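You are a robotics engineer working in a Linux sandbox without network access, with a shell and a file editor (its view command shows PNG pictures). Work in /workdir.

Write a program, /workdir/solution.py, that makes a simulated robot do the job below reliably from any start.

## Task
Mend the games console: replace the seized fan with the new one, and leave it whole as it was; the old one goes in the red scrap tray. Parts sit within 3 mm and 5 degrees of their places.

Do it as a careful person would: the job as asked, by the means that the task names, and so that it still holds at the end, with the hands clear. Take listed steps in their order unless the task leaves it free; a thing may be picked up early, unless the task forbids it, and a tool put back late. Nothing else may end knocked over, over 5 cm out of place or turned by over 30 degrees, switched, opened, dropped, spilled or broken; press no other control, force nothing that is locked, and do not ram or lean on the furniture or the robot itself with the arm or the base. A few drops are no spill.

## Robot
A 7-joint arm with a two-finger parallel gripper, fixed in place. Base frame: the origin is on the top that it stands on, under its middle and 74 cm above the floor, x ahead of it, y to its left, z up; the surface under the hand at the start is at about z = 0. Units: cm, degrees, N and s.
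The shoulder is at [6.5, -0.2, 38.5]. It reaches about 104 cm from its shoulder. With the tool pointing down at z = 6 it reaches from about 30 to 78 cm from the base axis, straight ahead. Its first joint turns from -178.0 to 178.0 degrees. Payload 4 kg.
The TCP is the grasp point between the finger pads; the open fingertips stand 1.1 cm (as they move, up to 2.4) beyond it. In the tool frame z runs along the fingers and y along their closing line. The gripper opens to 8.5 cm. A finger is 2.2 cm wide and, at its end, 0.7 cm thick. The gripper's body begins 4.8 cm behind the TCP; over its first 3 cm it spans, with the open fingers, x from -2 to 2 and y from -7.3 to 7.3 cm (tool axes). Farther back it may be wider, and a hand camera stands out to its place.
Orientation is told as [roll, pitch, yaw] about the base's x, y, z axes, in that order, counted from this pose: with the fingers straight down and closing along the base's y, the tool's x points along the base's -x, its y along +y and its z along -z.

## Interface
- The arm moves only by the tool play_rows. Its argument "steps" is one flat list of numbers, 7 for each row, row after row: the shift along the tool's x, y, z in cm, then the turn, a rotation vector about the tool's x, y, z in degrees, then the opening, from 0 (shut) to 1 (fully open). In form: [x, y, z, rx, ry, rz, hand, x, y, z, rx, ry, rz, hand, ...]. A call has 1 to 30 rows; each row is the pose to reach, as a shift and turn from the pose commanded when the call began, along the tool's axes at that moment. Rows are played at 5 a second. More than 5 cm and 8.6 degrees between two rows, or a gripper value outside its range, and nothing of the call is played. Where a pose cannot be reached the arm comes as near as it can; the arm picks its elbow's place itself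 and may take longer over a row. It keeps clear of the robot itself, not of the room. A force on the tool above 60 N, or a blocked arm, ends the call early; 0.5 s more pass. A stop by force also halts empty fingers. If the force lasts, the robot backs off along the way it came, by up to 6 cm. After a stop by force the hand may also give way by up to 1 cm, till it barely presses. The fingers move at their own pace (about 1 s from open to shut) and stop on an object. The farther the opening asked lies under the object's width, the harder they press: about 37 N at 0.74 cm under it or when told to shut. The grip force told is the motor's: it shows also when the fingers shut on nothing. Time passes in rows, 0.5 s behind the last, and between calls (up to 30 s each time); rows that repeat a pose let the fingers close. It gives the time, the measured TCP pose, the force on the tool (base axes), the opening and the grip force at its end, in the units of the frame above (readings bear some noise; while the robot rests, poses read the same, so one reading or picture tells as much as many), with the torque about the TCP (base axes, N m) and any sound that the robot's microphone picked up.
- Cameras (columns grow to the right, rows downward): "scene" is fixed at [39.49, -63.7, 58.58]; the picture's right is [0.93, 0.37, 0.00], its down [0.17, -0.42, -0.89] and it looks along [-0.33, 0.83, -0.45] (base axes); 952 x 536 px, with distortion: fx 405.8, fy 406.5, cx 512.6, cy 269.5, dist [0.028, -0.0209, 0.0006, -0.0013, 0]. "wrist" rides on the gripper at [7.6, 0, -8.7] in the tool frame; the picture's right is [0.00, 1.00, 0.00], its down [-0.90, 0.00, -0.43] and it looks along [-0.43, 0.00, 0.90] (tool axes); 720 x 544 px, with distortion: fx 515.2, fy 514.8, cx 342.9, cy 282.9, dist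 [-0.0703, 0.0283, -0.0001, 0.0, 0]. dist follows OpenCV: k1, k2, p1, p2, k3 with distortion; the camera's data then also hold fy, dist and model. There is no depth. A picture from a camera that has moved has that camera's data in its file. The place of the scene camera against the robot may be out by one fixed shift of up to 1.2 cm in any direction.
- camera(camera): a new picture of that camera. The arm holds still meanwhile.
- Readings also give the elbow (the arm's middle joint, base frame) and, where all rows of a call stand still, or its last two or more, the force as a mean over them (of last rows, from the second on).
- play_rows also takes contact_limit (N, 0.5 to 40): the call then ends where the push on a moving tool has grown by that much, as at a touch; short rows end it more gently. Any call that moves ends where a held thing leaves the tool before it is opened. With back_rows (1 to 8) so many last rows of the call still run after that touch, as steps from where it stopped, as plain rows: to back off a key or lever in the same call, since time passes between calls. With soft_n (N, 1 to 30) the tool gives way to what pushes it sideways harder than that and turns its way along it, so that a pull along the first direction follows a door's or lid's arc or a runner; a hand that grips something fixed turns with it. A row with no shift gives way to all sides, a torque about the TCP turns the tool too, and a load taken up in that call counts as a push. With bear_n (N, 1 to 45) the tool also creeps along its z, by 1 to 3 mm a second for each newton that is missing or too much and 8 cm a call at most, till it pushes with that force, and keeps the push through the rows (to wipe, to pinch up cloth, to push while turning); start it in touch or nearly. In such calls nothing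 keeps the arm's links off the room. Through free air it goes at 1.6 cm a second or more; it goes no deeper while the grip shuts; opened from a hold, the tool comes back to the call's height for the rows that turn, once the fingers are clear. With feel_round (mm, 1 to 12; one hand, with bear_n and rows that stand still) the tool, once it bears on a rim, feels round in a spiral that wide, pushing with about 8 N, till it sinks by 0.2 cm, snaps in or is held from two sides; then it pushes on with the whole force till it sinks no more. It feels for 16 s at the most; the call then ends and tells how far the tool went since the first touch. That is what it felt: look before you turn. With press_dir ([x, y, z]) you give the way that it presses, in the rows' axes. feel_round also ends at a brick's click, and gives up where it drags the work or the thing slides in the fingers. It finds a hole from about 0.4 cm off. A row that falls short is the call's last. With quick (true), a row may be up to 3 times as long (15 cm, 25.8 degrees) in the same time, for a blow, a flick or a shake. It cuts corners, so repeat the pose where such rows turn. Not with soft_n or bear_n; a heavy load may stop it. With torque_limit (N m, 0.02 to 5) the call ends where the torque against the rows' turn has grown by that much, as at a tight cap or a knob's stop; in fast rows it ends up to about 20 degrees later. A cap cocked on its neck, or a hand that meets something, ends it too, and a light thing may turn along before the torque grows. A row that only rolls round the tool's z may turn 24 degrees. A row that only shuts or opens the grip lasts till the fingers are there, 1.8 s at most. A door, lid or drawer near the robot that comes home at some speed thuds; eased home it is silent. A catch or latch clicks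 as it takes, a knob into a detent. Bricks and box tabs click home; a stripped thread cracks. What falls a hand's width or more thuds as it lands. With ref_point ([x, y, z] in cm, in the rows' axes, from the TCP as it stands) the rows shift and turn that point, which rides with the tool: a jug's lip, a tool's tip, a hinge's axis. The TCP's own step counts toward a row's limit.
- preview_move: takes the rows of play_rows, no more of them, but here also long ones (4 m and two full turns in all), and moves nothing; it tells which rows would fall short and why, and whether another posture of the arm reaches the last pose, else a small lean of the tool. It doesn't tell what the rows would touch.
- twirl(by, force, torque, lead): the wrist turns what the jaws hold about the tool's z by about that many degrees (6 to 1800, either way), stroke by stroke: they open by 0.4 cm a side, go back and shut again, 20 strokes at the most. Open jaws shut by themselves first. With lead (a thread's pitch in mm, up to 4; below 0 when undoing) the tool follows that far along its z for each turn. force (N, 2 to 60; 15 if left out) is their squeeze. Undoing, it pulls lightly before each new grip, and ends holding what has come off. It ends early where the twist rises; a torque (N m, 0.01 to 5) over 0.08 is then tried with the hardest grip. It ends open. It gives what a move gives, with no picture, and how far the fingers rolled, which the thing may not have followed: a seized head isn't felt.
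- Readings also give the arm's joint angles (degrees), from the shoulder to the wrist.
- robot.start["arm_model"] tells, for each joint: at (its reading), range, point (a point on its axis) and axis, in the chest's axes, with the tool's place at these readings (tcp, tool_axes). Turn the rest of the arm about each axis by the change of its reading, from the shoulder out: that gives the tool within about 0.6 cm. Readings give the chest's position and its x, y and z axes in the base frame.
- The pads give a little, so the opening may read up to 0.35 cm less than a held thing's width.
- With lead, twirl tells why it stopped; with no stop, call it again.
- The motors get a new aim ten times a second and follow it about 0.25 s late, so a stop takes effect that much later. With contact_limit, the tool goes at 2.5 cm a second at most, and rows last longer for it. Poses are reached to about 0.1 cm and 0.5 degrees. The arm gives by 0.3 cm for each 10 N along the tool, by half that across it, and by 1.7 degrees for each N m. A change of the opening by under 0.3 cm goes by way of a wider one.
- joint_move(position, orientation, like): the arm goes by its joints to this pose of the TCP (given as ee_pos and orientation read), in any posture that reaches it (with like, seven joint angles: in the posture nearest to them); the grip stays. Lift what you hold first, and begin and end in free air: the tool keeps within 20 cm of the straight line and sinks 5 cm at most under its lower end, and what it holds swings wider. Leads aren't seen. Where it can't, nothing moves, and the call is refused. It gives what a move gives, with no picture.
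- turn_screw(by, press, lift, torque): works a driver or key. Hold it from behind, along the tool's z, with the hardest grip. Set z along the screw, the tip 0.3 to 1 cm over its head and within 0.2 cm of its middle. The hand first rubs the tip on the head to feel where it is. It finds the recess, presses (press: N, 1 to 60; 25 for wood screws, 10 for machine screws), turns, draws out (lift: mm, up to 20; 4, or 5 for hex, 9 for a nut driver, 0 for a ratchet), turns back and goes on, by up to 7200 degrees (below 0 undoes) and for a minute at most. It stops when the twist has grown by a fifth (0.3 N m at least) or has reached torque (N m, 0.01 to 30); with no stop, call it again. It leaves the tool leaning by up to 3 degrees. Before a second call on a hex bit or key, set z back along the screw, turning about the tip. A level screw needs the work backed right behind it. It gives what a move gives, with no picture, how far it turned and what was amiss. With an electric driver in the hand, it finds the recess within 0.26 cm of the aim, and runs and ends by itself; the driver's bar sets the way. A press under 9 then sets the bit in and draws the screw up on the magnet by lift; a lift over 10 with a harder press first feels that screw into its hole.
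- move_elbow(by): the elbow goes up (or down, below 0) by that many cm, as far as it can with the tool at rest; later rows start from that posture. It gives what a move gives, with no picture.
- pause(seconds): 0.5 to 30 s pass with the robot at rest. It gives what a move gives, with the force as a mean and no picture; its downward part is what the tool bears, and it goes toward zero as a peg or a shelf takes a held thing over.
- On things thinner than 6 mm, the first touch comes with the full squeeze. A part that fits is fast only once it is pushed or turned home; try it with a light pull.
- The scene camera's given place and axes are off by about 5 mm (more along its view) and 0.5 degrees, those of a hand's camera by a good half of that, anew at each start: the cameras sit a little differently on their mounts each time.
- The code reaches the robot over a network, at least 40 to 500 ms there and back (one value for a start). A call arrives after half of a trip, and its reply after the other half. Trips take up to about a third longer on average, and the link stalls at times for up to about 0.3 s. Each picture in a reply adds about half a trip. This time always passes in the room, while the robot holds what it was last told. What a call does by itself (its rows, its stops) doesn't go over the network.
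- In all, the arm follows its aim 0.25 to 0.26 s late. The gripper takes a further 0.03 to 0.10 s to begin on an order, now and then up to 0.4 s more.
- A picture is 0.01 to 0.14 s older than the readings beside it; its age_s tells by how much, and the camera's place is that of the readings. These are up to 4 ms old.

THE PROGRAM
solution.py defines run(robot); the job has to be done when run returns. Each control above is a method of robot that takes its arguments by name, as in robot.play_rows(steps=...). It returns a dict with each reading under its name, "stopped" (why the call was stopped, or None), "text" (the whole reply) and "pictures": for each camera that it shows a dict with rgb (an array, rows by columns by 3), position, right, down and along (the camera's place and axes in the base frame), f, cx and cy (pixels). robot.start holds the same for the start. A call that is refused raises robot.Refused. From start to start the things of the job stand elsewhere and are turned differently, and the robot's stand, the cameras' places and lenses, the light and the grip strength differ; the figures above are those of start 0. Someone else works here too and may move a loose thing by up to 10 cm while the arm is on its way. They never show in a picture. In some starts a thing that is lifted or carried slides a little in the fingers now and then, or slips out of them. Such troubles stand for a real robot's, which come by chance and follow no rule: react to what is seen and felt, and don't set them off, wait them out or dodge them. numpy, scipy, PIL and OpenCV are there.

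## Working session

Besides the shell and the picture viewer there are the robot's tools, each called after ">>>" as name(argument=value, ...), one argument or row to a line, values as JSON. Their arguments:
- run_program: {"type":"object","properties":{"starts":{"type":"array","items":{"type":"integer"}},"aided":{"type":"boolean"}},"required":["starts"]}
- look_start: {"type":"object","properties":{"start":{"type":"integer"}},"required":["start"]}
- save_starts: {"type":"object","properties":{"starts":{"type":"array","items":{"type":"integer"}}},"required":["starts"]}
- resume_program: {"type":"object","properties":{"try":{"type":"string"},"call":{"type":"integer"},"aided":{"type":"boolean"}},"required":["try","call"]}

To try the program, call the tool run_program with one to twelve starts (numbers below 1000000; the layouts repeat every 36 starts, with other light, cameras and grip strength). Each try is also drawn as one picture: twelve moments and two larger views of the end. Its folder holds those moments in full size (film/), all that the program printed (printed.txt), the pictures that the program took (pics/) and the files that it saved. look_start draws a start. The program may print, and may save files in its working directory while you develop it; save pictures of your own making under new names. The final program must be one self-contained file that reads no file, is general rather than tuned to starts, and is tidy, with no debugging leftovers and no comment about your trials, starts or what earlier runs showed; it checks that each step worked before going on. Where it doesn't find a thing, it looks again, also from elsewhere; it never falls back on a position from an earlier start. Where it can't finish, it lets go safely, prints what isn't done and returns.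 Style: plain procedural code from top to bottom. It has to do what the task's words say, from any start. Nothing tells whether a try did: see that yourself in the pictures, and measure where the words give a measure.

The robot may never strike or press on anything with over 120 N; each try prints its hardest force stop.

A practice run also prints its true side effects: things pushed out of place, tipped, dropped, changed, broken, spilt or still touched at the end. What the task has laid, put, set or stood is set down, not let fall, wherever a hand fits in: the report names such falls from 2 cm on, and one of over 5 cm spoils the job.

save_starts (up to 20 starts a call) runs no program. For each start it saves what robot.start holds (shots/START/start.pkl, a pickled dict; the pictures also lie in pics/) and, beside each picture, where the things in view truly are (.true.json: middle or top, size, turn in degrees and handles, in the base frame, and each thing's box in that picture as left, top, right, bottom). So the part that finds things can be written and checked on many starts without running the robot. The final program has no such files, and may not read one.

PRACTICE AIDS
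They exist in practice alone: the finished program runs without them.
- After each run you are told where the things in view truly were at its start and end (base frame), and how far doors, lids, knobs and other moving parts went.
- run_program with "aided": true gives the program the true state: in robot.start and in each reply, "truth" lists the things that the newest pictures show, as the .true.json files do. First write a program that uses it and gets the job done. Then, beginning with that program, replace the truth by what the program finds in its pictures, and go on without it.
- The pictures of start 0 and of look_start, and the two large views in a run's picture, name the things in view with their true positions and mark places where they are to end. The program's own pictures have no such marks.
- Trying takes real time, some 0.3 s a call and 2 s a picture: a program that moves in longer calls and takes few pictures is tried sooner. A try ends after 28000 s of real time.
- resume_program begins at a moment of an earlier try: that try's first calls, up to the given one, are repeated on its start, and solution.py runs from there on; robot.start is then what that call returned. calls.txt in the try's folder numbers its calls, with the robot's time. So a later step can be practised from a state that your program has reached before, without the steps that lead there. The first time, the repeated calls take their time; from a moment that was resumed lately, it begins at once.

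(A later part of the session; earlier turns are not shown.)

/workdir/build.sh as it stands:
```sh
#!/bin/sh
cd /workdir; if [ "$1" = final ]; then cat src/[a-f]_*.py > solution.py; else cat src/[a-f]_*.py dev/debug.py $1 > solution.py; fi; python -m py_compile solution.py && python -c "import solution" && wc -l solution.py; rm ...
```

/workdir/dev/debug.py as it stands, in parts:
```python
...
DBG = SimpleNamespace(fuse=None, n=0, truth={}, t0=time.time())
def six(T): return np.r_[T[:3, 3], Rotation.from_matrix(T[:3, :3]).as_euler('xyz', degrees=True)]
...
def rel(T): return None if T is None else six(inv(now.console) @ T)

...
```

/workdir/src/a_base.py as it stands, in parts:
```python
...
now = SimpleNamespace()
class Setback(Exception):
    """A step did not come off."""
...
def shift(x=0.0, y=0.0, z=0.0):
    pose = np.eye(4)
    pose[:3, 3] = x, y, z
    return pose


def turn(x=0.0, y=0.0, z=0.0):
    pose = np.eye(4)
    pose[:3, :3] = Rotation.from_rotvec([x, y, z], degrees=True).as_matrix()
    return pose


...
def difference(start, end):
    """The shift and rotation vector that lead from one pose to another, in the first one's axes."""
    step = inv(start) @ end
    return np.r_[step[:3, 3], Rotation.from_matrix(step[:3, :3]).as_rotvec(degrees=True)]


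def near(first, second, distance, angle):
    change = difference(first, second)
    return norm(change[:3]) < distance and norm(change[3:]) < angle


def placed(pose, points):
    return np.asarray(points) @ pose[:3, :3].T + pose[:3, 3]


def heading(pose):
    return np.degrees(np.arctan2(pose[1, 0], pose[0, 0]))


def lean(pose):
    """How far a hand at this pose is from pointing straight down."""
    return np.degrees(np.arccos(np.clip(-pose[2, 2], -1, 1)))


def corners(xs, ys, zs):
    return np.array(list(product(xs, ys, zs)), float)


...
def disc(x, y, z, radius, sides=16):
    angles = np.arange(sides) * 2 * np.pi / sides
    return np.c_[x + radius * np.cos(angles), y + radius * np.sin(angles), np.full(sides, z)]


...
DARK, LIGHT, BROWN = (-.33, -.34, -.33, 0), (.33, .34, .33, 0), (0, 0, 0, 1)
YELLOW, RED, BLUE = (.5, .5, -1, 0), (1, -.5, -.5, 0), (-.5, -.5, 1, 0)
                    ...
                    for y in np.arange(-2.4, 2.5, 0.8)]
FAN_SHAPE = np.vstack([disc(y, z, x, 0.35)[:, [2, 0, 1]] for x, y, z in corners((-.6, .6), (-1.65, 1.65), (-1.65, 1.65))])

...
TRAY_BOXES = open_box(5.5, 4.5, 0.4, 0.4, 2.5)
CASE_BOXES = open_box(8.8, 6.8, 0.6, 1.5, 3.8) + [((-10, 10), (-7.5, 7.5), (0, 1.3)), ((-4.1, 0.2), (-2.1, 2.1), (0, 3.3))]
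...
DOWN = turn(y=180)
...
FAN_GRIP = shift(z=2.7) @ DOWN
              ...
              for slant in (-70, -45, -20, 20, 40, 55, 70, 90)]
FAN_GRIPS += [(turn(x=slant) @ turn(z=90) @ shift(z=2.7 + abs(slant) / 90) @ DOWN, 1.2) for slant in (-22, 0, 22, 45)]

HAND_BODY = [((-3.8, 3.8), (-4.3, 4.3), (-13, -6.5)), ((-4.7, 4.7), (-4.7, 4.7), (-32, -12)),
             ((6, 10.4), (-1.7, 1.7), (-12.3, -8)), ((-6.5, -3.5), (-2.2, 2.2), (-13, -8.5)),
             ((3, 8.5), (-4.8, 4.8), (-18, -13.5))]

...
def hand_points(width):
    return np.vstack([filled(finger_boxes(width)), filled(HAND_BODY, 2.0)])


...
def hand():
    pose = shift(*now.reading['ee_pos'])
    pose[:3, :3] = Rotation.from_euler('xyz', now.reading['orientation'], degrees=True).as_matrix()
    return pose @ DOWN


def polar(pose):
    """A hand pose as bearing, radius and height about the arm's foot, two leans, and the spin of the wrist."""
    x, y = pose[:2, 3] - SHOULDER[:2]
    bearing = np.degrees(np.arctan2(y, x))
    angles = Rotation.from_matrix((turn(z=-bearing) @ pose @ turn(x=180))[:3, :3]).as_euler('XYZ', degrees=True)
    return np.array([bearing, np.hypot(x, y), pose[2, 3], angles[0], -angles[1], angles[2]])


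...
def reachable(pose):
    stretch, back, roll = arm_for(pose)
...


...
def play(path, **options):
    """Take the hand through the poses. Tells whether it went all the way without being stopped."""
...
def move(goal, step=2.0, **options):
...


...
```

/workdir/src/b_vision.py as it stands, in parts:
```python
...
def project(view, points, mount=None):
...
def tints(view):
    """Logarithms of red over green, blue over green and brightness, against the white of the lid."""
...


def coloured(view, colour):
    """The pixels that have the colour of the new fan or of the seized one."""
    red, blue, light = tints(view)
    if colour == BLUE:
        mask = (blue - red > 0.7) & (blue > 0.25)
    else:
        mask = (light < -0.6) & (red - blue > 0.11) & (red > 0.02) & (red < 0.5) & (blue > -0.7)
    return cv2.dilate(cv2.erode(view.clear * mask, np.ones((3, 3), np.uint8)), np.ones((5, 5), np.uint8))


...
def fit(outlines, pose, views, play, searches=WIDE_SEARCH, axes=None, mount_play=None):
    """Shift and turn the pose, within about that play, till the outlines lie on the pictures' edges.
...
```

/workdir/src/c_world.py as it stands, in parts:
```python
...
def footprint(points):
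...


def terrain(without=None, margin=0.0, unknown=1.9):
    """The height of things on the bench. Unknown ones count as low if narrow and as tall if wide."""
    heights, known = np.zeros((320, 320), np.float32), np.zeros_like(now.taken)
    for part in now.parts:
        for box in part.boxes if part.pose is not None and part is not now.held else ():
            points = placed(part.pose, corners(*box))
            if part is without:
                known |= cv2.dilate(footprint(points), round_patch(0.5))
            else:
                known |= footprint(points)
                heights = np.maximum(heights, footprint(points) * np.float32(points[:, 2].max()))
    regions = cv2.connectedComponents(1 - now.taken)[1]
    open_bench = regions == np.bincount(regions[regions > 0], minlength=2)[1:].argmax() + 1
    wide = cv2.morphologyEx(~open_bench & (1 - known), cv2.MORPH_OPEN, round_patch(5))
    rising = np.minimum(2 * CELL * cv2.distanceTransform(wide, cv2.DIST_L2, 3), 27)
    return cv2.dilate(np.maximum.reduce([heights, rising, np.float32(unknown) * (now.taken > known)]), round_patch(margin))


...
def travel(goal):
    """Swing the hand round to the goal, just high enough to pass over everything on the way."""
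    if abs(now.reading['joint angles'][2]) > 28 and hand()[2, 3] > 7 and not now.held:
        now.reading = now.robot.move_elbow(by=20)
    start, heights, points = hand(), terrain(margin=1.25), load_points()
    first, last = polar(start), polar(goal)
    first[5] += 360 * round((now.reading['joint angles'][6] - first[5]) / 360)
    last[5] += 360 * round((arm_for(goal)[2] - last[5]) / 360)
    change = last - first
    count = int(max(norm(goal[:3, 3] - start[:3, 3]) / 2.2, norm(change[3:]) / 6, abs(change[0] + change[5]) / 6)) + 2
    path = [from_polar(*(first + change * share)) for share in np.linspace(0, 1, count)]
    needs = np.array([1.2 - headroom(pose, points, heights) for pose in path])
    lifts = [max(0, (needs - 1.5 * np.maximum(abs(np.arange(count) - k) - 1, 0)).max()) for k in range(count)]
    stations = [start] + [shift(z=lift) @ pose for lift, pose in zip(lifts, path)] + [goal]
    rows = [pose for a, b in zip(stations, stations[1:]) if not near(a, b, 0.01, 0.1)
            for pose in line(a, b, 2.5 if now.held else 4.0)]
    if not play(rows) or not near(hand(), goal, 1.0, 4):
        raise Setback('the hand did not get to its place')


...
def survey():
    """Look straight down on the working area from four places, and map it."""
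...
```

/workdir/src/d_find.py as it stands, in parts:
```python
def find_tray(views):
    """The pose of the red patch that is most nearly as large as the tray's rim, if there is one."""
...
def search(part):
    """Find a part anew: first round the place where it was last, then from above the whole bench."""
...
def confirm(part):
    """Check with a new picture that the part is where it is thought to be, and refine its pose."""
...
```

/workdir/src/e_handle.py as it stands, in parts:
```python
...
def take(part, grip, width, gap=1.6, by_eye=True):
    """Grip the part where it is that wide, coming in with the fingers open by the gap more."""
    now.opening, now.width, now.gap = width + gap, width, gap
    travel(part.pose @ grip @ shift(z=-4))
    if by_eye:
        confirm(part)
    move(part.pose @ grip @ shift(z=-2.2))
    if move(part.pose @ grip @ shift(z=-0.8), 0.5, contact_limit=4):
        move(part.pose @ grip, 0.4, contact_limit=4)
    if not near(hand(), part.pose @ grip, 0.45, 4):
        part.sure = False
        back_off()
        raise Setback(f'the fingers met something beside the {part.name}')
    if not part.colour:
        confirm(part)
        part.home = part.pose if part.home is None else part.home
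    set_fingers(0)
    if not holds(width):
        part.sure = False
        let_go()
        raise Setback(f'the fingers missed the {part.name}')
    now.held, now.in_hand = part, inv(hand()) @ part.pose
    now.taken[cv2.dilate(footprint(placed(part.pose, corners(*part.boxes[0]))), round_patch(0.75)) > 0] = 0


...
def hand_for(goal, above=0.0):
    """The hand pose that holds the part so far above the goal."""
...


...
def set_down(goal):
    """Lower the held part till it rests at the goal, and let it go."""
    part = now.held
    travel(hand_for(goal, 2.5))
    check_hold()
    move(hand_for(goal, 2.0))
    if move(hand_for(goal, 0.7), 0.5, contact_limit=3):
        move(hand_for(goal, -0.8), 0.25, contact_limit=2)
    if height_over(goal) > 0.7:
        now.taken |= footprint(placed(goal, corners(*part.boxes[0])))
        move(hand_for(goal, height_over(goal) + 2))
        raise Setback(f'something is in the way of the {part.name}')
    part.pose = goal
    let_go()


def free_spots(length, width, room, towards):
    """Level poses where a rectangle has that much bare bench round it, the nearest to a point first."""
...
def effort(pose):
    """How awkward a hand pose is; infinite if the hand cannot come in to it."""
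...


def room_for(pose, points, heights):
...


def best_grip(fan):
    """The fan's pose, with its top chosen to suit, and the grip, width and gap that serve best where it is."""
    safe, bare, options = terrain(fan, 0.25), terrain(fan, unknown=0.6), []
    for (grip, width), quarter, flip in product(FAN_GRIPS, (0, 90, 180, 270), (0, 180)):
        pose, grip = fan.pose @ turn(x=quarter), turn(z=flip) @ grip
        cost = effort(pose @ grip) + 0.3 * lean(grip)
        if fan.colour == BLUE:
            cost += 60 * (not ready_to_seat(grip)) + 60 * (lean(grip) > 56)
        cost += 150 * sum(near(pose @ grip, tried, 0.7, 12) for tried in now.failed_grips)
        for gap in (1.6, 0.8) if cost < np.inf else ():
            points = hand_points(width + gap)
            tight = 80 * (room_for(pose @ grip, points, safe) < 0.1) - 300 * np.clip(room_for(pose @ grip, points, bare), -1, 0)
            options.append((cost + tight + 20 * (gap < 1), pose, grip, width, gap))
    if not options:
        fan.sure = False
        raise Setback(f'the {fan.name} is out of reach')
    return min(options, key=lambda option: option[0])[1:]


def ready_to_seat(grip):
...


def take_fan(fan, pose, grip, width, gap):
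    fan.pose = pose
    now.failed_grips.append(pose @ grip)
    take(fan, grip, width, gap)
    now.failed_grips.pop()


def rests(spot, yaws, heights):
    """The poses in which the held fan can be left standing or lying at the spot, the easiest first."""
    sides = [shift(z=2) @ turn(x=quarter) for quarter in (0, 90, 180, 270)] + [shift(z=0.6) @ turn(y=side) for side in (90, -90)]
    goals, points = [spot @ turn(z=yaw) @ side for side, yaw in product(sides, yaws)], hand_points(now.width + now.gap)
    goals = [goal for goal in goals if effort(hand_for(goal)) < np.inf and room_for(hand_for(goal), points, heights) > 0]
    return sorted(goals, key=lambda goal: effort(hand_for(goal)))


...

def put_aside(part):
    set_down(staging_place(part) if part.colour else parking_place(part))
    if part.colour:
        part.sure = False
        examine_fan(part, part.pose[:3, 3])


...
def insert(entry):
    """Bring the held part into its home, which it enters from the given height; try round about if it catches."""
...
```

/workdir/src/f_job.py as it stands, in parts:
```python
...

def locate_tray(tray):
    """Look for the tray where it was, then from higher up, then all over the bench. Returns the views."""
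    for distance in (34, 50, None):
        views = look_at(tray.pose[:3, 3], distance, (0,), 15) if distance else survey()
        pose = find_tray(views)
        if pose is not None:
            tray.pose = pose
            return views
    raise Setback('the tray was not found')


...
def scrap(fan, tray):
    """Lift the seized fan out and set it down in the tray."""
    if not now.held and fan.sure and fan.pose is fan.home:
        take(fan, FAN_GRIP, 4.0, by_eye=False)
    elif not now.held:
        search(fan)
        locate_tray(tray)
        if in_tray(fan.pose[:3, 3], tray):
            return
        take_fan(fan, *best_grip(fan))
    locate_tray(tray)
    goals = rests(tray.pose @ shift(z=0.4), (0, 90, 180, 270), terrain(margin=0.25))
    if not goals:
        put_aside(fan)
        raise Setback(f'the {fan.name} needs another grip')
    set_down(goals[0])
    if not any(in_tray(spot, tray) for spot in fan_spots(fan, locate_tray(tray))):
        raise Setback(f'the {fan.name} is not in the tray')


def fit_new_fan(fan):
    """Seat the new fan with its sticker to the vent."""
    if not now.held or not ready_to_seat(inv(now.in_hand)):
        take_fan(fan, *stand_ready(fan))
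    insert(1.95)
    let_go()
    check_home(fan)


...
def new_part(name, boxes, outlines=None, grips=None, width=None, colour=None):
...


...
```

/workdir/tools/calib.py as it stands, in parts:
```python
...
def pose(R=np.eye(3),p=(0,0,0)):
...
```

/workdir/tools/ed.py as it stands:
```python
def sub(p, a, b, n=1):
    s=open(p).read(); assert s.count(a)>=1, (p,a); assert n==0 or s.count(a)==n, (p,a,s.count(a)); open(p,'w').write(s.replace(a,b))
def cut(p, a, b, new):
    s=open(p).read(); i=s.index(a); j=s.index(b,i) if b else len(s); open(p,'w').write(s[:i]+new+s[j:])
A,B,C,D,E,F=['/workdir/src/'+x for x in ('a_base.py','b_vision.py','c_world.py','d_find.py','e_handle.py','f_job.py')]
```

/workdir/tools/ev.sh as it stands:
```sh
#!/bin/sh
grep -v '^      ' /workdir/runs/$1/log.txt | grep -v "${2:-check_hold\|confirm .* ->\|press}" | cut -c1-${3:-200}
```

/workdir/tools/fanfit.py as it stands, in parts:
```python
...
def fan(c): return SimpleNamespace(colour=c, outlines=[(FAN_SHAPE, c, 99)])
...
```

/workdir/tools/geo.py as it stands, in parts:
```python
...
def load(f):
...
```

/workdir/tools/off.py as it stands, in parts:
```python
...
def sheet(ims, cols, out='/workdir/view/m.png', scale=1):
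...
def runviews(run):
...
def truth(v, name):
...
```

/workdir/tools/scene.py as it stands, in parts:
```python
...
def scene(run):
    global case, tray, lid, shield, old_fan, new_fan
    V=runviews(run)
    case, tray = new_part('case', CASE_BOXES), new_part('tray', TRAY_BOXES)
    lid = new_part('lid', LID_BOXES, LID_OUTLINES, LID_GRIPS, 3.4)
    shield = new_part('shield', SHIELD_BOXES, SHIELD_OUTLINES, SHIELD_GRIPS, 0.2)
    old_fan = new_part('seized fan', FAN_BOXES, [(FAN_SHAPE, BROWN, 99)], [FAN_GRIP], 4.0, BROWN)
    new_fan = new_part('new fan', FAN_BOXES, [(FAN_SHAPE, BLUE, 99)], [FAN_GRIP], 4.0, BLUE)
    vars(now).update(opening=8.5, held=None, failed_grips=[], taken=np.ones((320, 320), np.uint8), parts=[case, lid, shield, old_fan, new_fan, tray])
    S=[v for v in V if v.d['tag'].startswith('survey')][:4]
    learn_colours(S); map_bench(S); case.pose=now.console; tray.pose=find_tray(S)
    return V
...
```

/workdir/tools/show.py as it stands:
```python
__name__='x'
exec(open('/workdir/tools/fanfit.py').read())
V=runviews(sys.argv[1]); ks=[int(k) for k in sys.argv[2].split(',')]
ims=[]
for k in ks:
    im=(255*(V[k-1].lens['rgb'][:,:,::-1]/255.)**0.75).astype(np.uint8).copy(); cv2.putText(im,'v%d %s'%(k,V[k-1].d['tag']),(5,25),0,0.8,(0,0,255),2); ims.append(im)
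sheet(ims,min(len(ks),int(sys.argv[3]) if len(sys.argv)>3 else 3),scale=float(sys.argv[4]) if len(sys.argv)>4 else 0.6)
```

```bash
cd /workdir; cat > /tmp/e2.py <<'EOF'
exec(open('/workdir/tools/ed.py').read())
sub(A, "FAN_GRIPS += [(turn(x=slant)", "FAN_GRIPS += [(turn(y=90) @ shift(aside, 0, 1.95) @ DOWN, 4.0) for aside in (-1.2, -0.6, 0.6, 1.2)]\nFAN_GRIPS += [(turn(x=slant)")
sub(A, "((3, 8.5), (-4.8, 4.8), (-18, -13.5))]", "((3, 8.5), (-4.8, 4.8), (-18, -13.5)), ((-6.5, 6.5), (-6.5, 6.5), (-37, -26))]")
sub(C, "    return cv2.dilate(np.maximum.reduce(", "    rising[[0, -1]] = rising[:, [0, -1]] = 27\n    return cv2.dilate(np.maximum.reduce(")
sub(C, '''    """The height of things on the bench. Unknown ones count as low if narrow and as tall if wide."""''',
       '''    """The height of things on the bench. Unknown ones count as low if narrow, as tall if wide or off the map."""''')
sub(C, """    if abs(now.reading['joint angles'][2]) > 28 and hand()[2, 3] > 7 and not now.held:
        now.reading = now.robot.move_elbow(by=20)
    start,""", "    start,")
sub(C, """    if not play(rows) or not near(hand(), goal, 1.0, 4):
        raise Setback('the hand did not get to its place')
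""", """    stage = 8 if max(lean(start), lean(goal)) > 36 else 20
    for done in range(0, len(rows), stage):
        if abs(now.reading['joint angles'][2]) > 25 and (done or not now.held):
            now.reading = now.robot.move_elbow(by=20)
        if not play(rows[done:done + stage]):
            break
    if not near(hand(), goal, 1.0, 4):
        now.taken |= footprint(disc(*goal[:3, 3], 2))
        move(shift(z=6) @ hand())
        now.reading = now.robot.move_elbow(by=20)
        raise Setback('the hand did not get to its place')
""")
sub(E, """    move(part.pose @ grip @ shift(z=-2.2))
    if move(part.pose @ grip @ shift(z=-0.8), 0.5, contact_limit=4):""", """    move(part.pose @ grip @ shift(z=-4))
    if move(part.pose @ grip @ shift(z=-0.8), 0.5, contact_limit=4):""")
sub(E, """    if move(hand_for(goal, 0.7), 0.5, contact_limit=3):
""", """    if move(hand_for(goal, 0.7), 0.5, contact_limit=3) or move(hand_for(goal, 0.7), 0.25, contact_limit=2):
""")
cut(E, 'def rests(', 'def put_aside', '''def rests(spot, yaws, heights, sides=STANDING + LYING):
    """The poses in which the held fan can be left on one of these sides at the spot, the easiest first."""
    goals = [spot @ turn(z=yaw) @ side for side in sides if lean(hand_for(side)) < 58 for yaw in yaws]
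    points = hand_points(now.width + now.gap)
    goals = [goal for goal in goals if effort(hand_for(goal)) < np.inf and room_for(hand_for(goal), points, heights) > 0]
    return sorted(goals, key=lambda goal: effort(hand_for(goal)))


def staging_place(fan):
    """A pose on free bench where the held fan can be left for a better grip: standing, if the hand can do that."""
    heights, points = terrain(margin=0.75), hand_points(5.6)
    for room, sides in ((4, STANDING), (2.5, TEETERING), (7, LYING), (3, LYING)):
        for spot in [spot for spot in free_spots(1, 1, room, fan.pose[:3, 3]) if 38 < polar(spot @ DOWN)[1] < 70]:
            for goal in rests(spot, range(0, 360, 20), heights, sides):
                regrip = shift(*goal[:3, 3]) @ turn(z=heading(goal)) @ FAN_GRIP
                if sides is LYING or effort(regrip) < 13 and room_for(regrip, points, heights) > 0.1:
                    return goal
    raise Setback(f'there is no room to turn the {fan.name}')


''')
sub(A, "HAND_BODY = [", """# A fan on the bench stands on an edge, is let go so nearly upright that it settles on one, or lies on a face.
STANDING = [shift(z=2) @ turn(x=quarter) for quarter in (0, 90, 180, 270)]
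TEETERING = [shift(z=0.07) @ turn(y=tilt) @ side for tilt in (-10, 10) for side in STANDING]
LYING = [shift(z=0.6) @ turn(y=side) for side in (90, -90)]

HAND_BODY = [""")
sub(A, "FAN_SHAPE = np", "TRAY_OUTLINES = [(np.vstack([disc(x, y, z, 0.6) for x, y, z in corners((-4.9, 4.9), (-3.9, 3.9), (0, 2.5))]), RED, 99)]\nFAN_SHAPE = np")
EOF
python /tmp/e2.py
cat > /tmp/t2.py <<'EOF'
exec(open('/workdir/tools/scene.py').read())
for r in sys.argv[1:]:
    V=scene(r); S=[v for v in V if v.d['tag'].startswith('survey')][:4]; ims=[]
    out=[]
    for v in V:
        t=truth(v,'seized fan')
        if t and not v.d['held'] and ('examine_fan' in v.d['tag'] or 'locate_tray' in v.d['tag']):
            c=project(v,np.array([t['centre']]))[0]; red,blue,light=tints(v); Y,X=np.indices(red.shape)
            rad=2.2*515/norm(v.told[:3,3]-t['centre'])
            m=(np.hypot(X-c[0],Y-c[1])<rad)&(light<-0.6)&(red-blue>0.11)&(red>0.02)&(red<0.5)&(blue>-0.7)&(v.clear>0)
            if m.sum()>300: out.append(np.percentile(red[m],(10,50)))
    fl=[]
    for v in S:
        red,blue,light=tints(v); m=(coloured(v,BROWN)>0)&(light<-0.6)&(red-blue>0.11)&(red>0.02)&(red<0.5)&(blue>-0.7)
        fl.append(red[m])
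    fl=np.concatenate(fl)
    tf=[fit(TRAY_OUTLINES,tray.pose,[v],(0.5,0.5,0.15,1,1,4),axes=shift(*tray.pose[:3,3])) for v in V if v.d['held']=='seized fan' and 'check_hold' in v.d['tag']]
    print(r,'fan red p10,p50',np.mean(out,0) if out else None,'| false',len(fl),(fl>0.045).sum(), '| tray',[(round(s,2),difference(tray.pose,p)[[0,1,2,5]]) for p,s in tf])
EOF
ls runs | grep '^02[45]' | OMP_NUM_THREADS=1 timeout 400 xargs -P 2 -n 3 python /tmp/t2.py
```

```text
024_start17 fan red p10,p50 [0.07 0.09] | false 1537 838 | tray [(0.86, array([-0.19, -0.06,  0.01, -0.05]))]
024_start21 fan red p10,p50 [0.08 0.1 ] | false 2178 1089 | tray [(0.83, array([-0.36,  0.14, -0.12,  0.14]))]
024_start32 fan red p10,p50 [0.07 0.09] | false 2610 1136 | tray [(0.84, array([-0.45, -0.03, -0.09,  0.1 ]))]
024_start11 fan red p10,p50 [0.07 0.09] | false 1483 699 | tray [(0.84, array([-0.35,  0.04, -0.09,  0.  ]))]
024_start15 fan red p10,p50 [0.07 0.09] | false 1815 717 | tray [(0.86, array([-0.43, -0.01, -0.12,  0.  ]))]
024_start16 fan red p10,p50 [0.08 0.1 ] | false 2418 765 | tray [(0.81, array([-0.44,  0.15, -0.07,  0.24]))]
025_start6 fan red p10,p50 [0.07 0.1 ] | false 2441 1040 | tray [(0.79, array([-0.53,  0.12, -0.1 ,  0.11]))]
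025_start8 fan red p10,p50 [0.08 0.12] | false 1958 1106 | tray [(0.91, array([ 0.  ,  0.2 , -0.15, -0.06]))]
025_start9 fan red p10,p50 [0.08 0.11] | false 2145 1172 | tray []xargs: python: terminated by signal 9
```

```bash
cd /workdir; cat > /tmp/e3.py <<'EOF'
exec(open('/workdir/tools/ed.py').read())
sub(B, "(red > 0.02)", "(red > 0.04)")
sub(F, "            tray.pose = pose\n", "            tray.pose, tray.sure = pose, True\n")
sub(F, """    locate_tray(tray)
    goals = rests(""", """    if not tray.sure:
        locate_tray(tray)
    goals = rests(""")
sub(F, "    set_down(goals[0])\n", "    travel(hand_for(goals[0], 3.3))\n    confirm(tray)\n    set_down(goals[0])\n")
sub(F, "new_part('tray', TRAY_BOXES)", "new_part('tray', TRAY_BOXES, TRAY_OUTLINES)")
sub(F, '''    """Seat the new fan with its sticker to the vent."""''', '''    """Seat the new fan with its sticker to the vent, bringing it in from that side and not over the board."""''')
sub(F, "    insert(1.95)\n", "    if placed(inv(fan.home), fan.pose[:3, 3])[0] < 7:\n        travel(hand_for(fan.home @ shift(x=7), 3.5))\n    insert(1.95)\n")
EOF
python /tmp/e3.py; sed -i "s/new_part('tray', TRAY_BOXES)/new_part('tray', TRAY_BOXES, TRAY_OUTLINES)/" tools/scene.py
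cat > /tmp/t3.py <<'EOF'
exec(open('/workdir/tools/scene.py').read())
V=scene('025_start4')
for v in V:
    if 'examine_fan' in v.d['tag']: last=v
print([l[:200] for l in open('/workdir/runs/025_start4/log.txt') if 'examine_fan new fan' in l][1])
lid.pose=shield.pose=None
for x,y,yaw in ((3.2,-0.95,0),(3.2,-0.95,10),(2.8,0,0),(2.6,0.5,20),(3.0,1.0,45),(-1.5,4.2,0),(2.5,0,45)):
    new_fan.pose=now.console@shift(x,y,2.0)@turn(z=yaw)@turn(y=90)
    pose,grip,width,gap=best_grip(new_fan)
    print((x,y,yaw),six(inv(now.console)@pose@grip),width,gap,'room %.2f'%room_for(pose@grip,hand_points(width+gap),terrain(new_fan,unknown=0.6)))
EOF
timeout 300 python /tmp/t3.py; python tools/show.py 025_start4 $(python - <<'EOF'
import re
L=[l for l in open('/workdir/runs/025_start4/log.txt') if 'examine_fan new fan' in l][1]
k=int(re.search(r' v(\d+)',L).group(1)); print('%d,%d,%d'%(k-2,k-1,k))
EOF
) 3 0.7
```

```text
Traceback (most recent call last):
  File "/tmp/t3.py", line 5, in <module>
    print([l[:200] for l in open('/workdir/runs/025_start4/log.txt') if 'examine_fan new fan' in l][1])
          ~~~~~~~~~~~~~~~~~~~~~~~~~~~~~~~~~~~~~~~~~~~~~~~~~~~~~~~~~~~~~~~~~~~~~~~~~~~~~~~~~~~~~~~~~^^^
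IndexError: list index out of range
Traceback (most recent call last):
  File "<stdin>", line 2, in <module>
IndexError: list index out of range
Traceback (most recent call last):
  File "/workdir/tools/show.py", line 7, in <module>
    sheet(ims,min(len(ks),int(sys.argv[3]) if len(sys.argv)>3 else 3),scale=float(sys.argv[4]) if len(sys.argv)>4 else 0.6)
                          ~~~^^^^^^^^^^^^^
ValueError: invalid literal for int() with base 10: '0.7'
```

View /workdir/view/m.png

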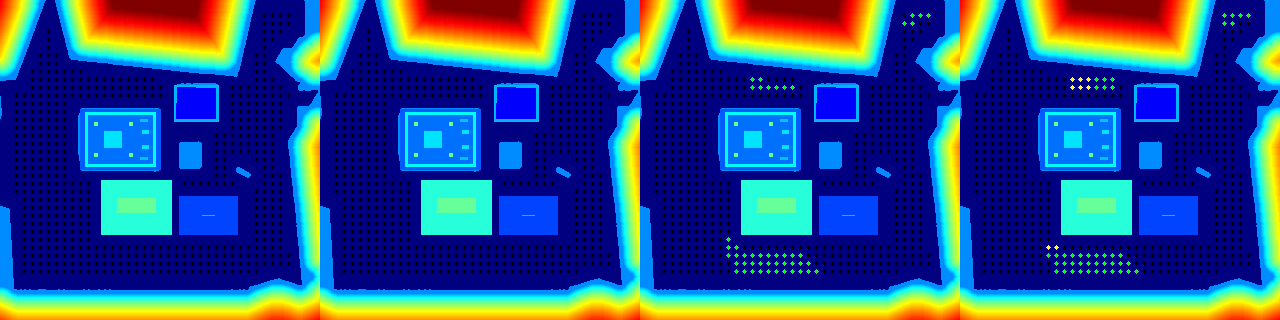

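```bash
cd /workdir; tools/ev.sh 025_start4 | grep -i 'fan' | head -8; sed -i "/^print(\[l/d; /^for v in V/d; /last=v/d" /tmp/t3.py; sed -i 's/new_fan/old_fan/g' /tmp/t3.py; timeout 300 python /tmp/t3.py
```

```text
[ 57.0] examine_fan new fan -> (np.True_, '[  10.42  -12.9     1.89 -179.83    0.11  -47.06] share 0.91 v12', ([9.4, 47.5, 2.0], -137.0, 0))
[ 57.0] best_grip new fan -> (array([  0. ,   0. ,   2.7, 180. ,   0. , 180. ]), (4.0, 1.6), 'lean 0')
[161.4] take seized fan -> ('grip', array([  0. ,   0. ,   2.7, 180. ,   0. , 180. ]), array([ 0.03, -0.04,  0.02,  0.3 ,  0.2 ,  0.34]), 4.02)
Injected seized fan row 2 hand [ 9.5  2.5 11.4]
[164.3] !! locate_tray the seized fan slipped out of the fingers share 0.95 v32
Trying again: the seized fan slipped out of the fingers
[184.2] examine_fan seized fan -> (np.True_, '[  3.23  -0.95   1.9   90.74 -89.58 -95.46] share 0.64 v37', ([21.4, 54.8, 2.0], -6.0, 90))
[184.2] search seized fan -> ('[  3.23  -0.95   1.9   90.74 -89.58 -95.46] share 0.64 v37', ([21.4, 54.8, 2.0], -6.0, 90))
(3.2, -0.95, 0) [  2.    -0.95   3.95 180.     0.   180.  ] 4.0 1.6 room -4.22
(3.2, -0.95, 10) [   4.38   -0.74    3.95 -180.      0.   -170.  ] 4.0 0.8 room -0.75
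(2.8, 0, 0) [  1.6   -0.     3.95 180.     0.   180.  ] 4.0 1.6 room -4.22
(2.6, 0.5, 20) [   1.47    0.09    3.95  180.      0.   -160.  ] 4.0 1.6 room -4.22
(3.0, 1.0, 45) [   3.      1.      3.95 -180.      0.   -135.  ] 4.0 0.8 room -0.75
(-1.5, 4.2, 0) [ -2.7    4.2    3.95 180.     0.   180.  ] 4.0 1.6 room -1.32
(2.5, 0, 45) [  1.65   0.85   3.95 180.     0.   135.  ] 4.0 1.6 room -4.22
```

```bash
cd /workdir; python tools/show.py 025_start4 35,36,37 3 0.75; grep -v '^      ' runs/025_start4/log.txt | sed -n '/184.2/,$p' | grep -v 'check_hold' | cut -c1-150 | head -14
```

```text
[184.2] examine_fan seized fan -> (np.True_, '[  3.23  -0.95   1.9   90.74 -89.58 -95.46] share 0.64 v37', ([21.4, 54.8, 2.0], -6.0, 90))
[184.2] search seized fan -> ('[  3.23  -0.95   1.9   90.74 -89.58 -95.46] share 0.64 v37', ([21.4, 54.8, 2.0], -6.0, 90))
[191.9] locate_tray tray -> [  19.02    8.94    0.      0.      0.   -179.98]
[191.9] best_grip seized fan -> (array([  1.95,   0.  ,   0.  ,   0.  , -90.  ,   0.  ]), (4.0, 1.6), 'lean 0')
[195.6] confirm seized fan -> [  3.21  -0.94   1.89  89.58 -89.59 -93.94] share 0.66 v39
[198.9] !! take the fingers met something beside the seized fan share 0.66 v39
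Trying again: the fingers met something beside the seized fan
[219.8] examine_fan seized fan -> (np.True_, '[   3.23   -0.95    1.91 -141.31  -89.18 -133.29] share 0.56 v44', ([21.4, 54.8, 2.0], -6.0, 90))
[219.8] search seized fan -> ('[   3.23   -0.95    1.91 -141.31  -89.18 -133.29] share 0.56 v44', ([21.4, 54.8, 2.0], -6.0, 90))
[227.2] locate_tray tray -> [  19.      8.92    0.      0.      0.   -180.  ]
[227.2] best_grip seized fan -> (array([  1.95,   0.  ,   0.  ,   0.  , -90.  ,   0.  ]), (4.0, 1.6), 'lean 1')
[231.0] confirm seized fan -> [   3.17   -1.      1.9    37.97  -89.17 -132.15] share 0.58 v46
[234.6] !! take the fingers met something beside the seized fan share 0.58 v46
Trying again: the fingers met something beside the seized fan
```

View /workdir/view/m.png

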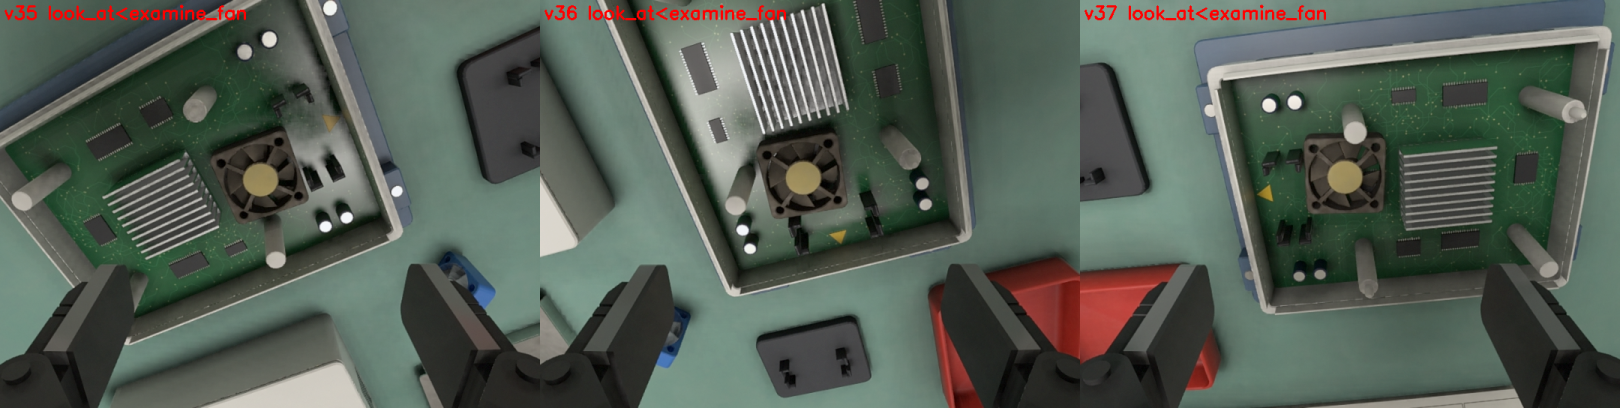

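```bash
cd /workdir; cat > /tmp/t4.py <<'EOF'
exec(open('/workdir/tools/off.py').read())
V=runviews('024_start15')
v=[v for v in V if 'confirm' in v.d['tag'] and 4.8<v.d['width']<5.2][-2]
w=v.d['width']; print(w)
S=4
im=cv2.resize((255*(v.lens['rgb'][:,:,::-1]/255.)**0.55).astype(np.uint8),None,fx=S,fy=S,interpolation=cv2.INTER_CUBIC)
tip=np.interp(w,(0, 3.4, 5.5, 8.5), (2.4, 2.3, 2.0, 1.1))
for back in (0,0.8,1.5,2.2,3,3.75):
  for th,c in ((0,(0,255,0)),(0.75,(0,255,255)),(1.1,(255,255,0)),(1.5,(0,0,255))):
    for x in (1.1,):
        p=project(v,placed(v.hand,[[x,w/2+th,tip-back]]))[0]
        cv2.circle(im,tuple(((p+.5)*S).astype(int)),4,c,-1)
cv2.imwrite('/workdir/view/m.png',im[310*S:544*S,450*S:700*S])
# heat sink edge
V=runviews('025_start4'); 
for k in (34,35,36):
    O=[(corners((-4.1,0.2),(-2.1,2.1),(3.3,)),LIGHT,99)]
    v=V[k]; im=cv2.resize(v.lens['rgb'][:,:,::-1],None,fx=3,fy=3,interpolation=cv2.INTER_CUBIC).copy()
    for box in CASE_BOXES[6:]:
        P=project(v,placed(now.console,corners(box[0],box[1],(box[2][1],))))
        cv2.polylines(im,[cv2.convexHull(((P+.5)*3).astype(np.int32))],True,(0,0,255),1)
    c=(project(v,placed(now.console,[[3,0,2]]))[0]*3).astype(int)
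    if k==36: cv2.imwrite('/workdir/view/n.png',im[max(0,c[1]-420):c[1]+420,c[0]-480:c[0]+600])
a,b=cv2.imread('/workdir/view/m.png'),cv2.imread('/workdir/view/n.png'); sheet([a,b],2,scale=0.7)
EOF
timeout 300 python /tmp/t4.py
```

```text
5.05
```

View /workdir/view/m.png

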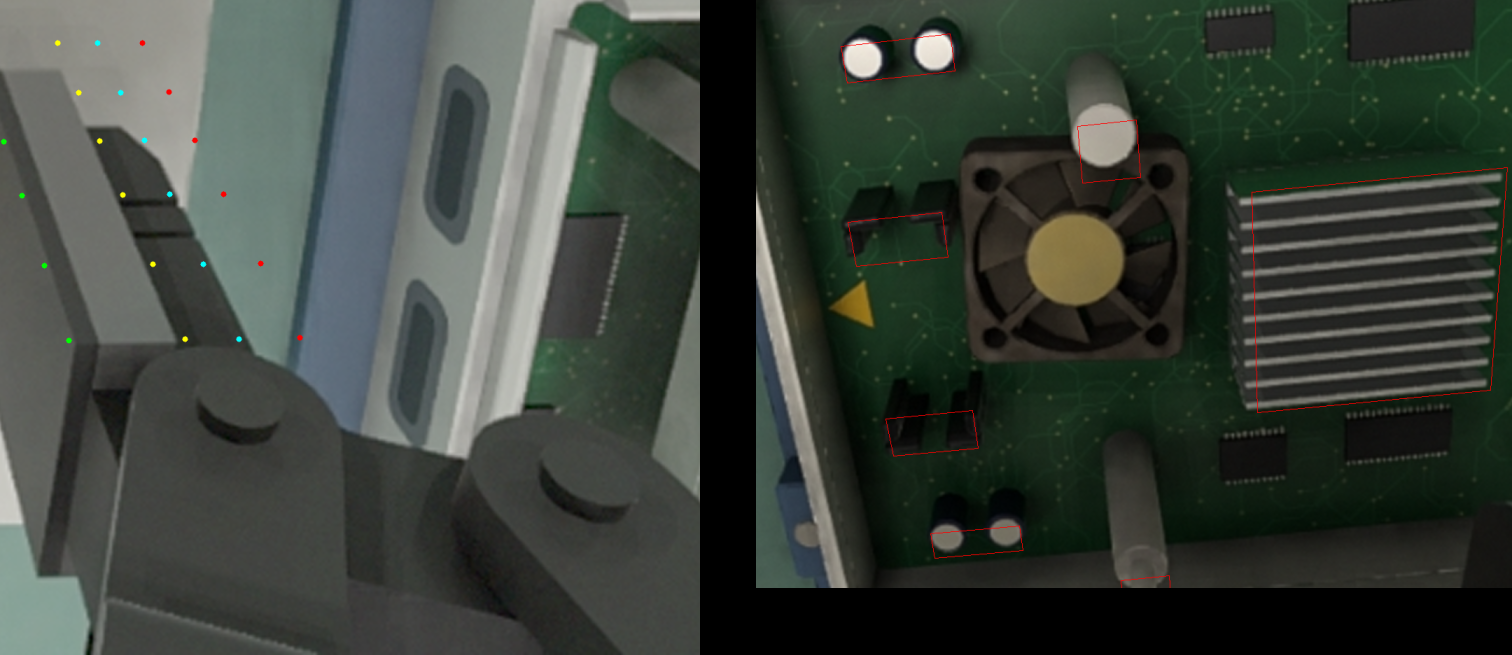

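```bash
cd /workdir; cat > /tmp/e4.py <<'EOF'
exec(open('/workdir/tools/ed.py').read())
sub(E, "def best_grip(fan):", '''def on_board(fan):
    """Whether the fan lies flat in the case, between the heat sink and the guides."""
    inside = inv(now.console) @ fan.pose
    return abs(inside[2, 0]) > 0.95 and norm(inside[:3, 3] - (3, 0, 2)) < 2


def lane_grip(fan):
    """The fingers reach such a fan only in the lane between the posts and the guides; they square it as they shut."""
    inside = inv(now.console) @ fan.pose
    skew = (heading(inside @ turn(z=90)) + 45) % 90 - 45
    pose = fan.pose @ turn(x=-skew * np.sign(inside[2, 0]))
    lane = now.console @ shift((4.2, 4.05, 4.35)[len(now.failed_grips) % 3], inside[1, 3], 4.0)
    goal = min((lane @ turn(z=flip) @ DOWN for flip in (0, 180)), key=effort)
    return pose, inv(pose) @ goal, 4.0, 0.8 + min(abs(skew) / 15, 1.5)


def best_grip(fan):''')
sub(E, "    safe, bare, options =", "    if on_board(fan):\n        return lane_grip(fan)\n    safe, bare, options =")
sub(E, "    take(fan, grip, width, gap)\n", "    take(fan, grip, width, gap, by_eye=not on_board(fan))\n")
EOF
python /tmp/e4.py
cat > dev/resume.py <<'EOF'

# ---- resume harness: RESUME = dict(src=run folder, view=n, lid=(u,v), shield=(u,v), new=(..six..), first=step index, unsure=[names])
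_persist = persist
def prepare(case, lid, shield, old_fan, new_fan, tray):
    d = pickle.loads(RESUME['state'])
    now.mount, now.console = np.array(d['mount']), np.array(d['console'])
    now.white = np.float32(d['white'])
    case.pose = now.console; lid.home = shield.home = now.console
    old_fan.pose = old_fan.home = new_fan.home = now.console @ shift(6.2, 0, 3.4)
    lid.pose = now.console @ shift(*RESUME['lid']); shield.pose = now.console @ shift(*RESUME['shield'])
    move(shift(z=max(0, 39 - hand()[2, 3])) @ hand())
    views = survey(); tray.pose = find_tray(views)
    old_fan.pose = now.console @ shift(*RESUME['old']); new_fan.pose = now.console @ shift(*RESUME['new'])
    old_fan.sure = new_fan.sure = False
    DBG.count = 0
def persist(step, *parts):
    DBG.count = getattr(DBG, 'count', 0) + 1
    if step is prepare or DBG.count >= RESUME['first']: return _persist(step, *parts)
EOF
cat > tools/mkresume.py <<'EOF'
import sys, pickle, re, glob
run, first, old, new = sys.argv[1], int(sys.argv[2]), eval(sys.argv[3]), eval(sys.argv[4])
d = pickle.load(open(sorted(glob.glob(f'/workdir/runs/{run}/v*.pkl'))[-1], 'rb')); L = open(f'/workdir/runs/{run}/log.txt').read()
P = [[float(x) for x in m.split()] for m in re.findall(r'set_down -> \[(.*?)\]', L)]
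st = pickle.dumps({k: d[k].tolist() for k in ('mount', 'console', 'white')})
R = dict(state=st, first=first, old=old, new=new, lid=[p for p in P if abs(p[2] + 3.2) < .01][0][:3], shield=[p for p in P if abs(p[2] + 4.6) < .01][0][:3])
open('/workdir/dev/r.py', 'w').write(open('/workdir/dev/resume.py').read() + 'RESUME = %r\n' % R)
EOF
python tools/mkresume.py 025_start4 4 '(3,-1,2)' '(10.4,-12.9,2)'; ./build.sh dev/r.py; grep -n ' 16[3-7]\.' runs/025_start4/calls.txt | cut -c1-120
```

```text
1203 solution.py
106:106 163.2 s play_rows
107:107 164.3 s play_rows
108:108 166.7 s play_rows
109:109 166.8 s camera
```

>>> resume_program(
  try="025_start4",
  call=108,
  aided=true,
)

```text
start 4: the program crashed; ended at 162 s after 0 calls; force stops 0; side effects: none; picture: runs/026_start4/film.png
truly, at the start (base frame, cm): new fan middle [9.4, 47.5, 2.0], turned -137.0 degrees; console lid middle [22.3, 58.0, 6.3], turned -90.0 degrees; red scrap tray top [31.3, 39.0, 0.4], turned -90.0 degrees
truly, at the end (base frame, cm): new fan middle [9.4, 47.5, 2.0], turned -137.0 degrees; steel shield middle [22.3, 58.0, 5.9], turned -91.0 degrees; console lid middle [13.9, 58.9, 5.6], turned -96.0 degrees; seized fan middle [22.3, 51.8, 3.4], turned -90.0 degrees; red scrap tray top [31.3, 39.0, 0.4], turned -90.0 degrees; leaflet middle [50.3, 55.3, 13.3], turned -89.0 degrees; red scrap tray middle [31.3, 39.0, 1.3], turned -90.0 degrees; fan holder middle [18.3, 40.5, 0.9], turned -90.0 degrees
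Traceback (most recent call last):
  File "solution.py", line 1178, in run
    log = open('log.txt', 'w'); DBG.rng = np.random.default_rng(int(robot.start['pictures']['wrist']['rgb'].sum()) + SALT)
                                                                    ~~~~~~~~~~~~~~~~~~~~~~~^^^^^^^^^
KeyError: 'wrist'
```

```bash
cd /workdir; cat > dev/inj2.py <<'EOF'

_take = take
DROPS = {'seized fan': 1, 'new fan': 1}
def take(part, *a, **k):
    _take(part, *a, **k)
    step = [f for f in (sys._getframe(1), sys._getframe(2), sys._getframe(3)) if f.f_code.co_name in ('scrap', 'fit_new_fan')]
    if step and DROPS.get(part.name) and ready_to_seat(inv(now.in_hand)):
        DROPS[part.name] -= 1; r = DBG.rng
        for _ in range(50):
            goal = now.console @ shift(r.uniform(2.8, 4.2), r.uniform(-0.8, 0.8), 7.6) @ turn(z=r.uniform(-15, 15)) @ turn(y=r.uniform(15, 45))
            if reachable(hand_for(goal)): break
        travel(hand_for(goal, 1.5)); move(hand_for(goal)); print('Injected', part.name, rel(goal))
        now.opening = 5.6; play([hand()] * 3)
EOF
./build.sh dev/inj2.py
```

```text
1197 solution.py
```

>>> run_program(
  starts=[7,12,18,19],
  aided=true,
)

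```text
start 7: the program ran to its end; ended at 399 s after 200 calls; force stops 0; side effects: none; picture: runs/027_start7/film.png
truly, at the start (base frame, cm): new fan middle [24.4, 53.7, 2.4], turned 123.0 degrees; console lid middle [27.3, 68.0, 6.3], turned -90.0 degrees; red scrap tray top [36.3, 49.0, 0.4], turned -90.0 degrees; ball top middle [33.2, 21.5, 3.0], turned -90.0 degrees; dust washer middle [27.6, 21.5, 1.9], turned -90.0 degrees; shaft sleeve middle [22.0, 21.5, 2.1], turned -90.0 degrees; memory card middle [40.3, 21.5, 3.3], turned -90.0 degrees; peg holder middle [27.6, 21.5, 1.2], turned -90.0 degrees; red scrap tray middle [36.3, 49.0, 1.3], turned -90.0 degrees; fan holder middle [18.2, 52.0, 0.9], turned -122.0 degrees; arcade stick case middle [28.3, 1.0, 4.5], turned -90.0 degrees
truly, at the end (base frame, cm): console lid middle [27.3, 68.0, 6.3], turned -90.0 degrees; seized fan middle [35.9, 49.1, 1.0], turned 170.0 degrees; red scrap tray top [36.3, 49.0, 0.4], turned -90.0 degrees; fan holder middle [18.2, 52.0, 0.9], turned -122.0 degrees; red scrap tray middle [36.3, 49.0, 1.3], turned -90.0 degrees; leaflet middle [54.2, 74.6, 13.3], turned -93.0 degrees
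 seized fan slipped out of the fingers;  new fan slipped out of the fingers; The console is mended and closed; the seized fan is in the tray. | real 290 s, 56 views

start 12: the program ran to its end; ended at 213 s after 137 calls; force stops 0; side effects: none; picture: runs/027_start12/film.png
truly, at the start (base frame, cm): new fan middle [21.6, 54.4, 2.4], turned 169.0 degrees; console lid middle [27.3, 68.0, 6.3], turned -90.0 degrees; red scrap tray top [36.3, 49.0, 0.4], turned -90.0 degrees; fan holder middle [18.2, 49.5, 0.9], turned -96.0 degrees; shaft sleeve middle [22.0, 21.5, 2.1], turned -90.0 degrees; dust washer middle [27.6, 21.5, 1.9], turned -90.0 degrees; ball top middle [33.2, 21.5, 3.0], turned -90.0 degrees; red scrap tray middle [36.3, 49.0, 1.3], turned -90.0 degrees; peg holder middle [27.6, 21.5, 1.2], turned -90.0 degrees; memory card middle [40.3, 21.5, 3.3], turned -90.0 degrees
truly, at the end (base frame, cm): new fan middle [26.5, 52.1, 2.0], turned 131.0 degrees; steel shield middle [6.4, 47.9, 1.3], turned -90.0 degrees; console lid middle [8.2, 67.9, 3.1], turned -90.0 degrees; seized fan middle [26.7, 63.7, 3.1], turned 14.0 degrees; red scrap tray top [36.3, 49.0, 0.4], turned -90.0 degrees; red scrap tray middle [36.3, 49.0, 1.3], turned -90.0 degrees; fan holder middle [18.2, 49.5, 0.9], turned -96.0 degrees; leaflet middle [56.8, 69.6, 13.3], turned -85.0 degrees
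 lid slipped out of the fingers;  seized fan slipped out of the fingers;  hand did not get to its place;  hand did not get to its place;  hand did not get to its place;  hand did not get to its place;  hand did not get to its place;  hand did not get to its place; Stopped: the hand did not get to its place. Not done: put the seized fan in the tray; seat the new fan; put the shield back; put t | real 160 s, 31 views

start 18: the program ran to its end; ended at 408 s after 195 calls; force stops 0; side effects: none; picture: runs/027_start18/film.png
truly, at the start (base frame, cm): new fan middle [48.7, 20.6, 2.4], turned -180.0 degrees; console lid middle [63.9, 25.2, 6.3], turned -135.0 degrees; red scrap tray top [56.8, 5.4, 0.4], turned -135.0 degrees; red scrap tray middle [56.8, 5.4, 1.3], turned -135.0 degrees; fan holder middle [48.6, 15.9, 0.9], turned -100.0 degrees; leaflet middle [82.1, -0.7, 13.3], turned -136.0 degrees; ball top middle [35.1, -11.8, 3.0], turned -135.0 degrees; memory card middle [40.2, -16.8, 3.3], turned -135.0 degrees; dust washer middle [31.2, -7.8, 1.9], turned -135.0 degrees; shaft sleeve middle [27.2, -3.9, 2.1], turned -135.0 degrees; peg holder middle [31.2, -7.8, 1.2], turned -135.0 degrees
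truly, at the end (base frame, cm): new fan middle [48.7, 20.6, 2.4], turned -180.0 degrees; steel shield middle [30.7, 33.1, 1.3], turned -135.0 degrees; console lid middle [51.9, 40.3, 3.1], turned -135.0 degrees; seized fan middle [62.3, 22.4, 2.0], turned -142.0 degrees; red scrap tray top [56.8, 5.4, 0.4], turned -135.0 degrees; fan holder middle [48.6, 15.9, 0.9], turned -100.0 degrees; red scrap tray middle [56.8, 5.4, 1.3], turned -135.0 degrees; leaflet middle [82.1, -0.7, 13.3], turned -136.0 degrees
 seized fan slipped out of the fingers;  fingers met something beside the seized fan;  fingers met something beside the seized fan;  fingers met something beside the seized fan;  fingers met something beside the seized fan;  fingers met something beside the seized fan;  fingers met something beside the seized fan; Stopped: the fingers met something beside the seized fan. Not done: put the seized fan in the tray; seat the new fan; put the shie | real 285 s, 60 views

start 19: the program ran to its end; ended at 356 s after 215 calls; force stops 0; side effects: none; picture: runs/027_start19/film.png
truly, at the start (base frame, cm): new fan middle [46.2, 15.4, 2.0], turned 119.0 degrees; console lid middle [70.9, 32.3, 6.3], turned -135.0 degrees; red scrap tray top [63.9, 12.5, 0.4], turned -135.0 degrees; leaflet middle [46.1, -37.6, 13.3], turned -135.0 degrees; memory card middle [47.2, -9.8, 3.3], turned -135.0 degrees; ball top middle [42.2, -4.7, 3.0], turned -135.0 degrees; dust washer middle [38.3, -0.8, 1.9], turned -135.0 degrees; peg holder middle [38.3, -0.8, 1.2], turned -135.0 degrees; arcade stick case middle [24.3, -15.8, 4.5], turned -135.0 degrees; shaft sleeve middle [34.3, 3.2, 2.1], turned -135.0 degrees
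truly, at the end (base frame, cm): console lid middle [70.9, 32.3, 6.3], turned -135.0 degrees; seized fan middle [63.8, 12.7, 2.4], turned -47.0 degrees; red scrap tray top [63.9, 12.5, 0.4], turned -135.0 degrees; fan holder middle [55.7, 22.8, 0.9], turned -135.0 degrees; red scrap tray middle [63.9, 12.5, 1.3], turned -135.0 degrees; leaflet middle [85.9, 5.7, 13.3], turned -144.0 degrees
 seized fan slipped out of the fingers;  new fan slipped out of the fingers; The console is mended and closed; the seized fan is in the tray. | real 283 s, 58 views
```

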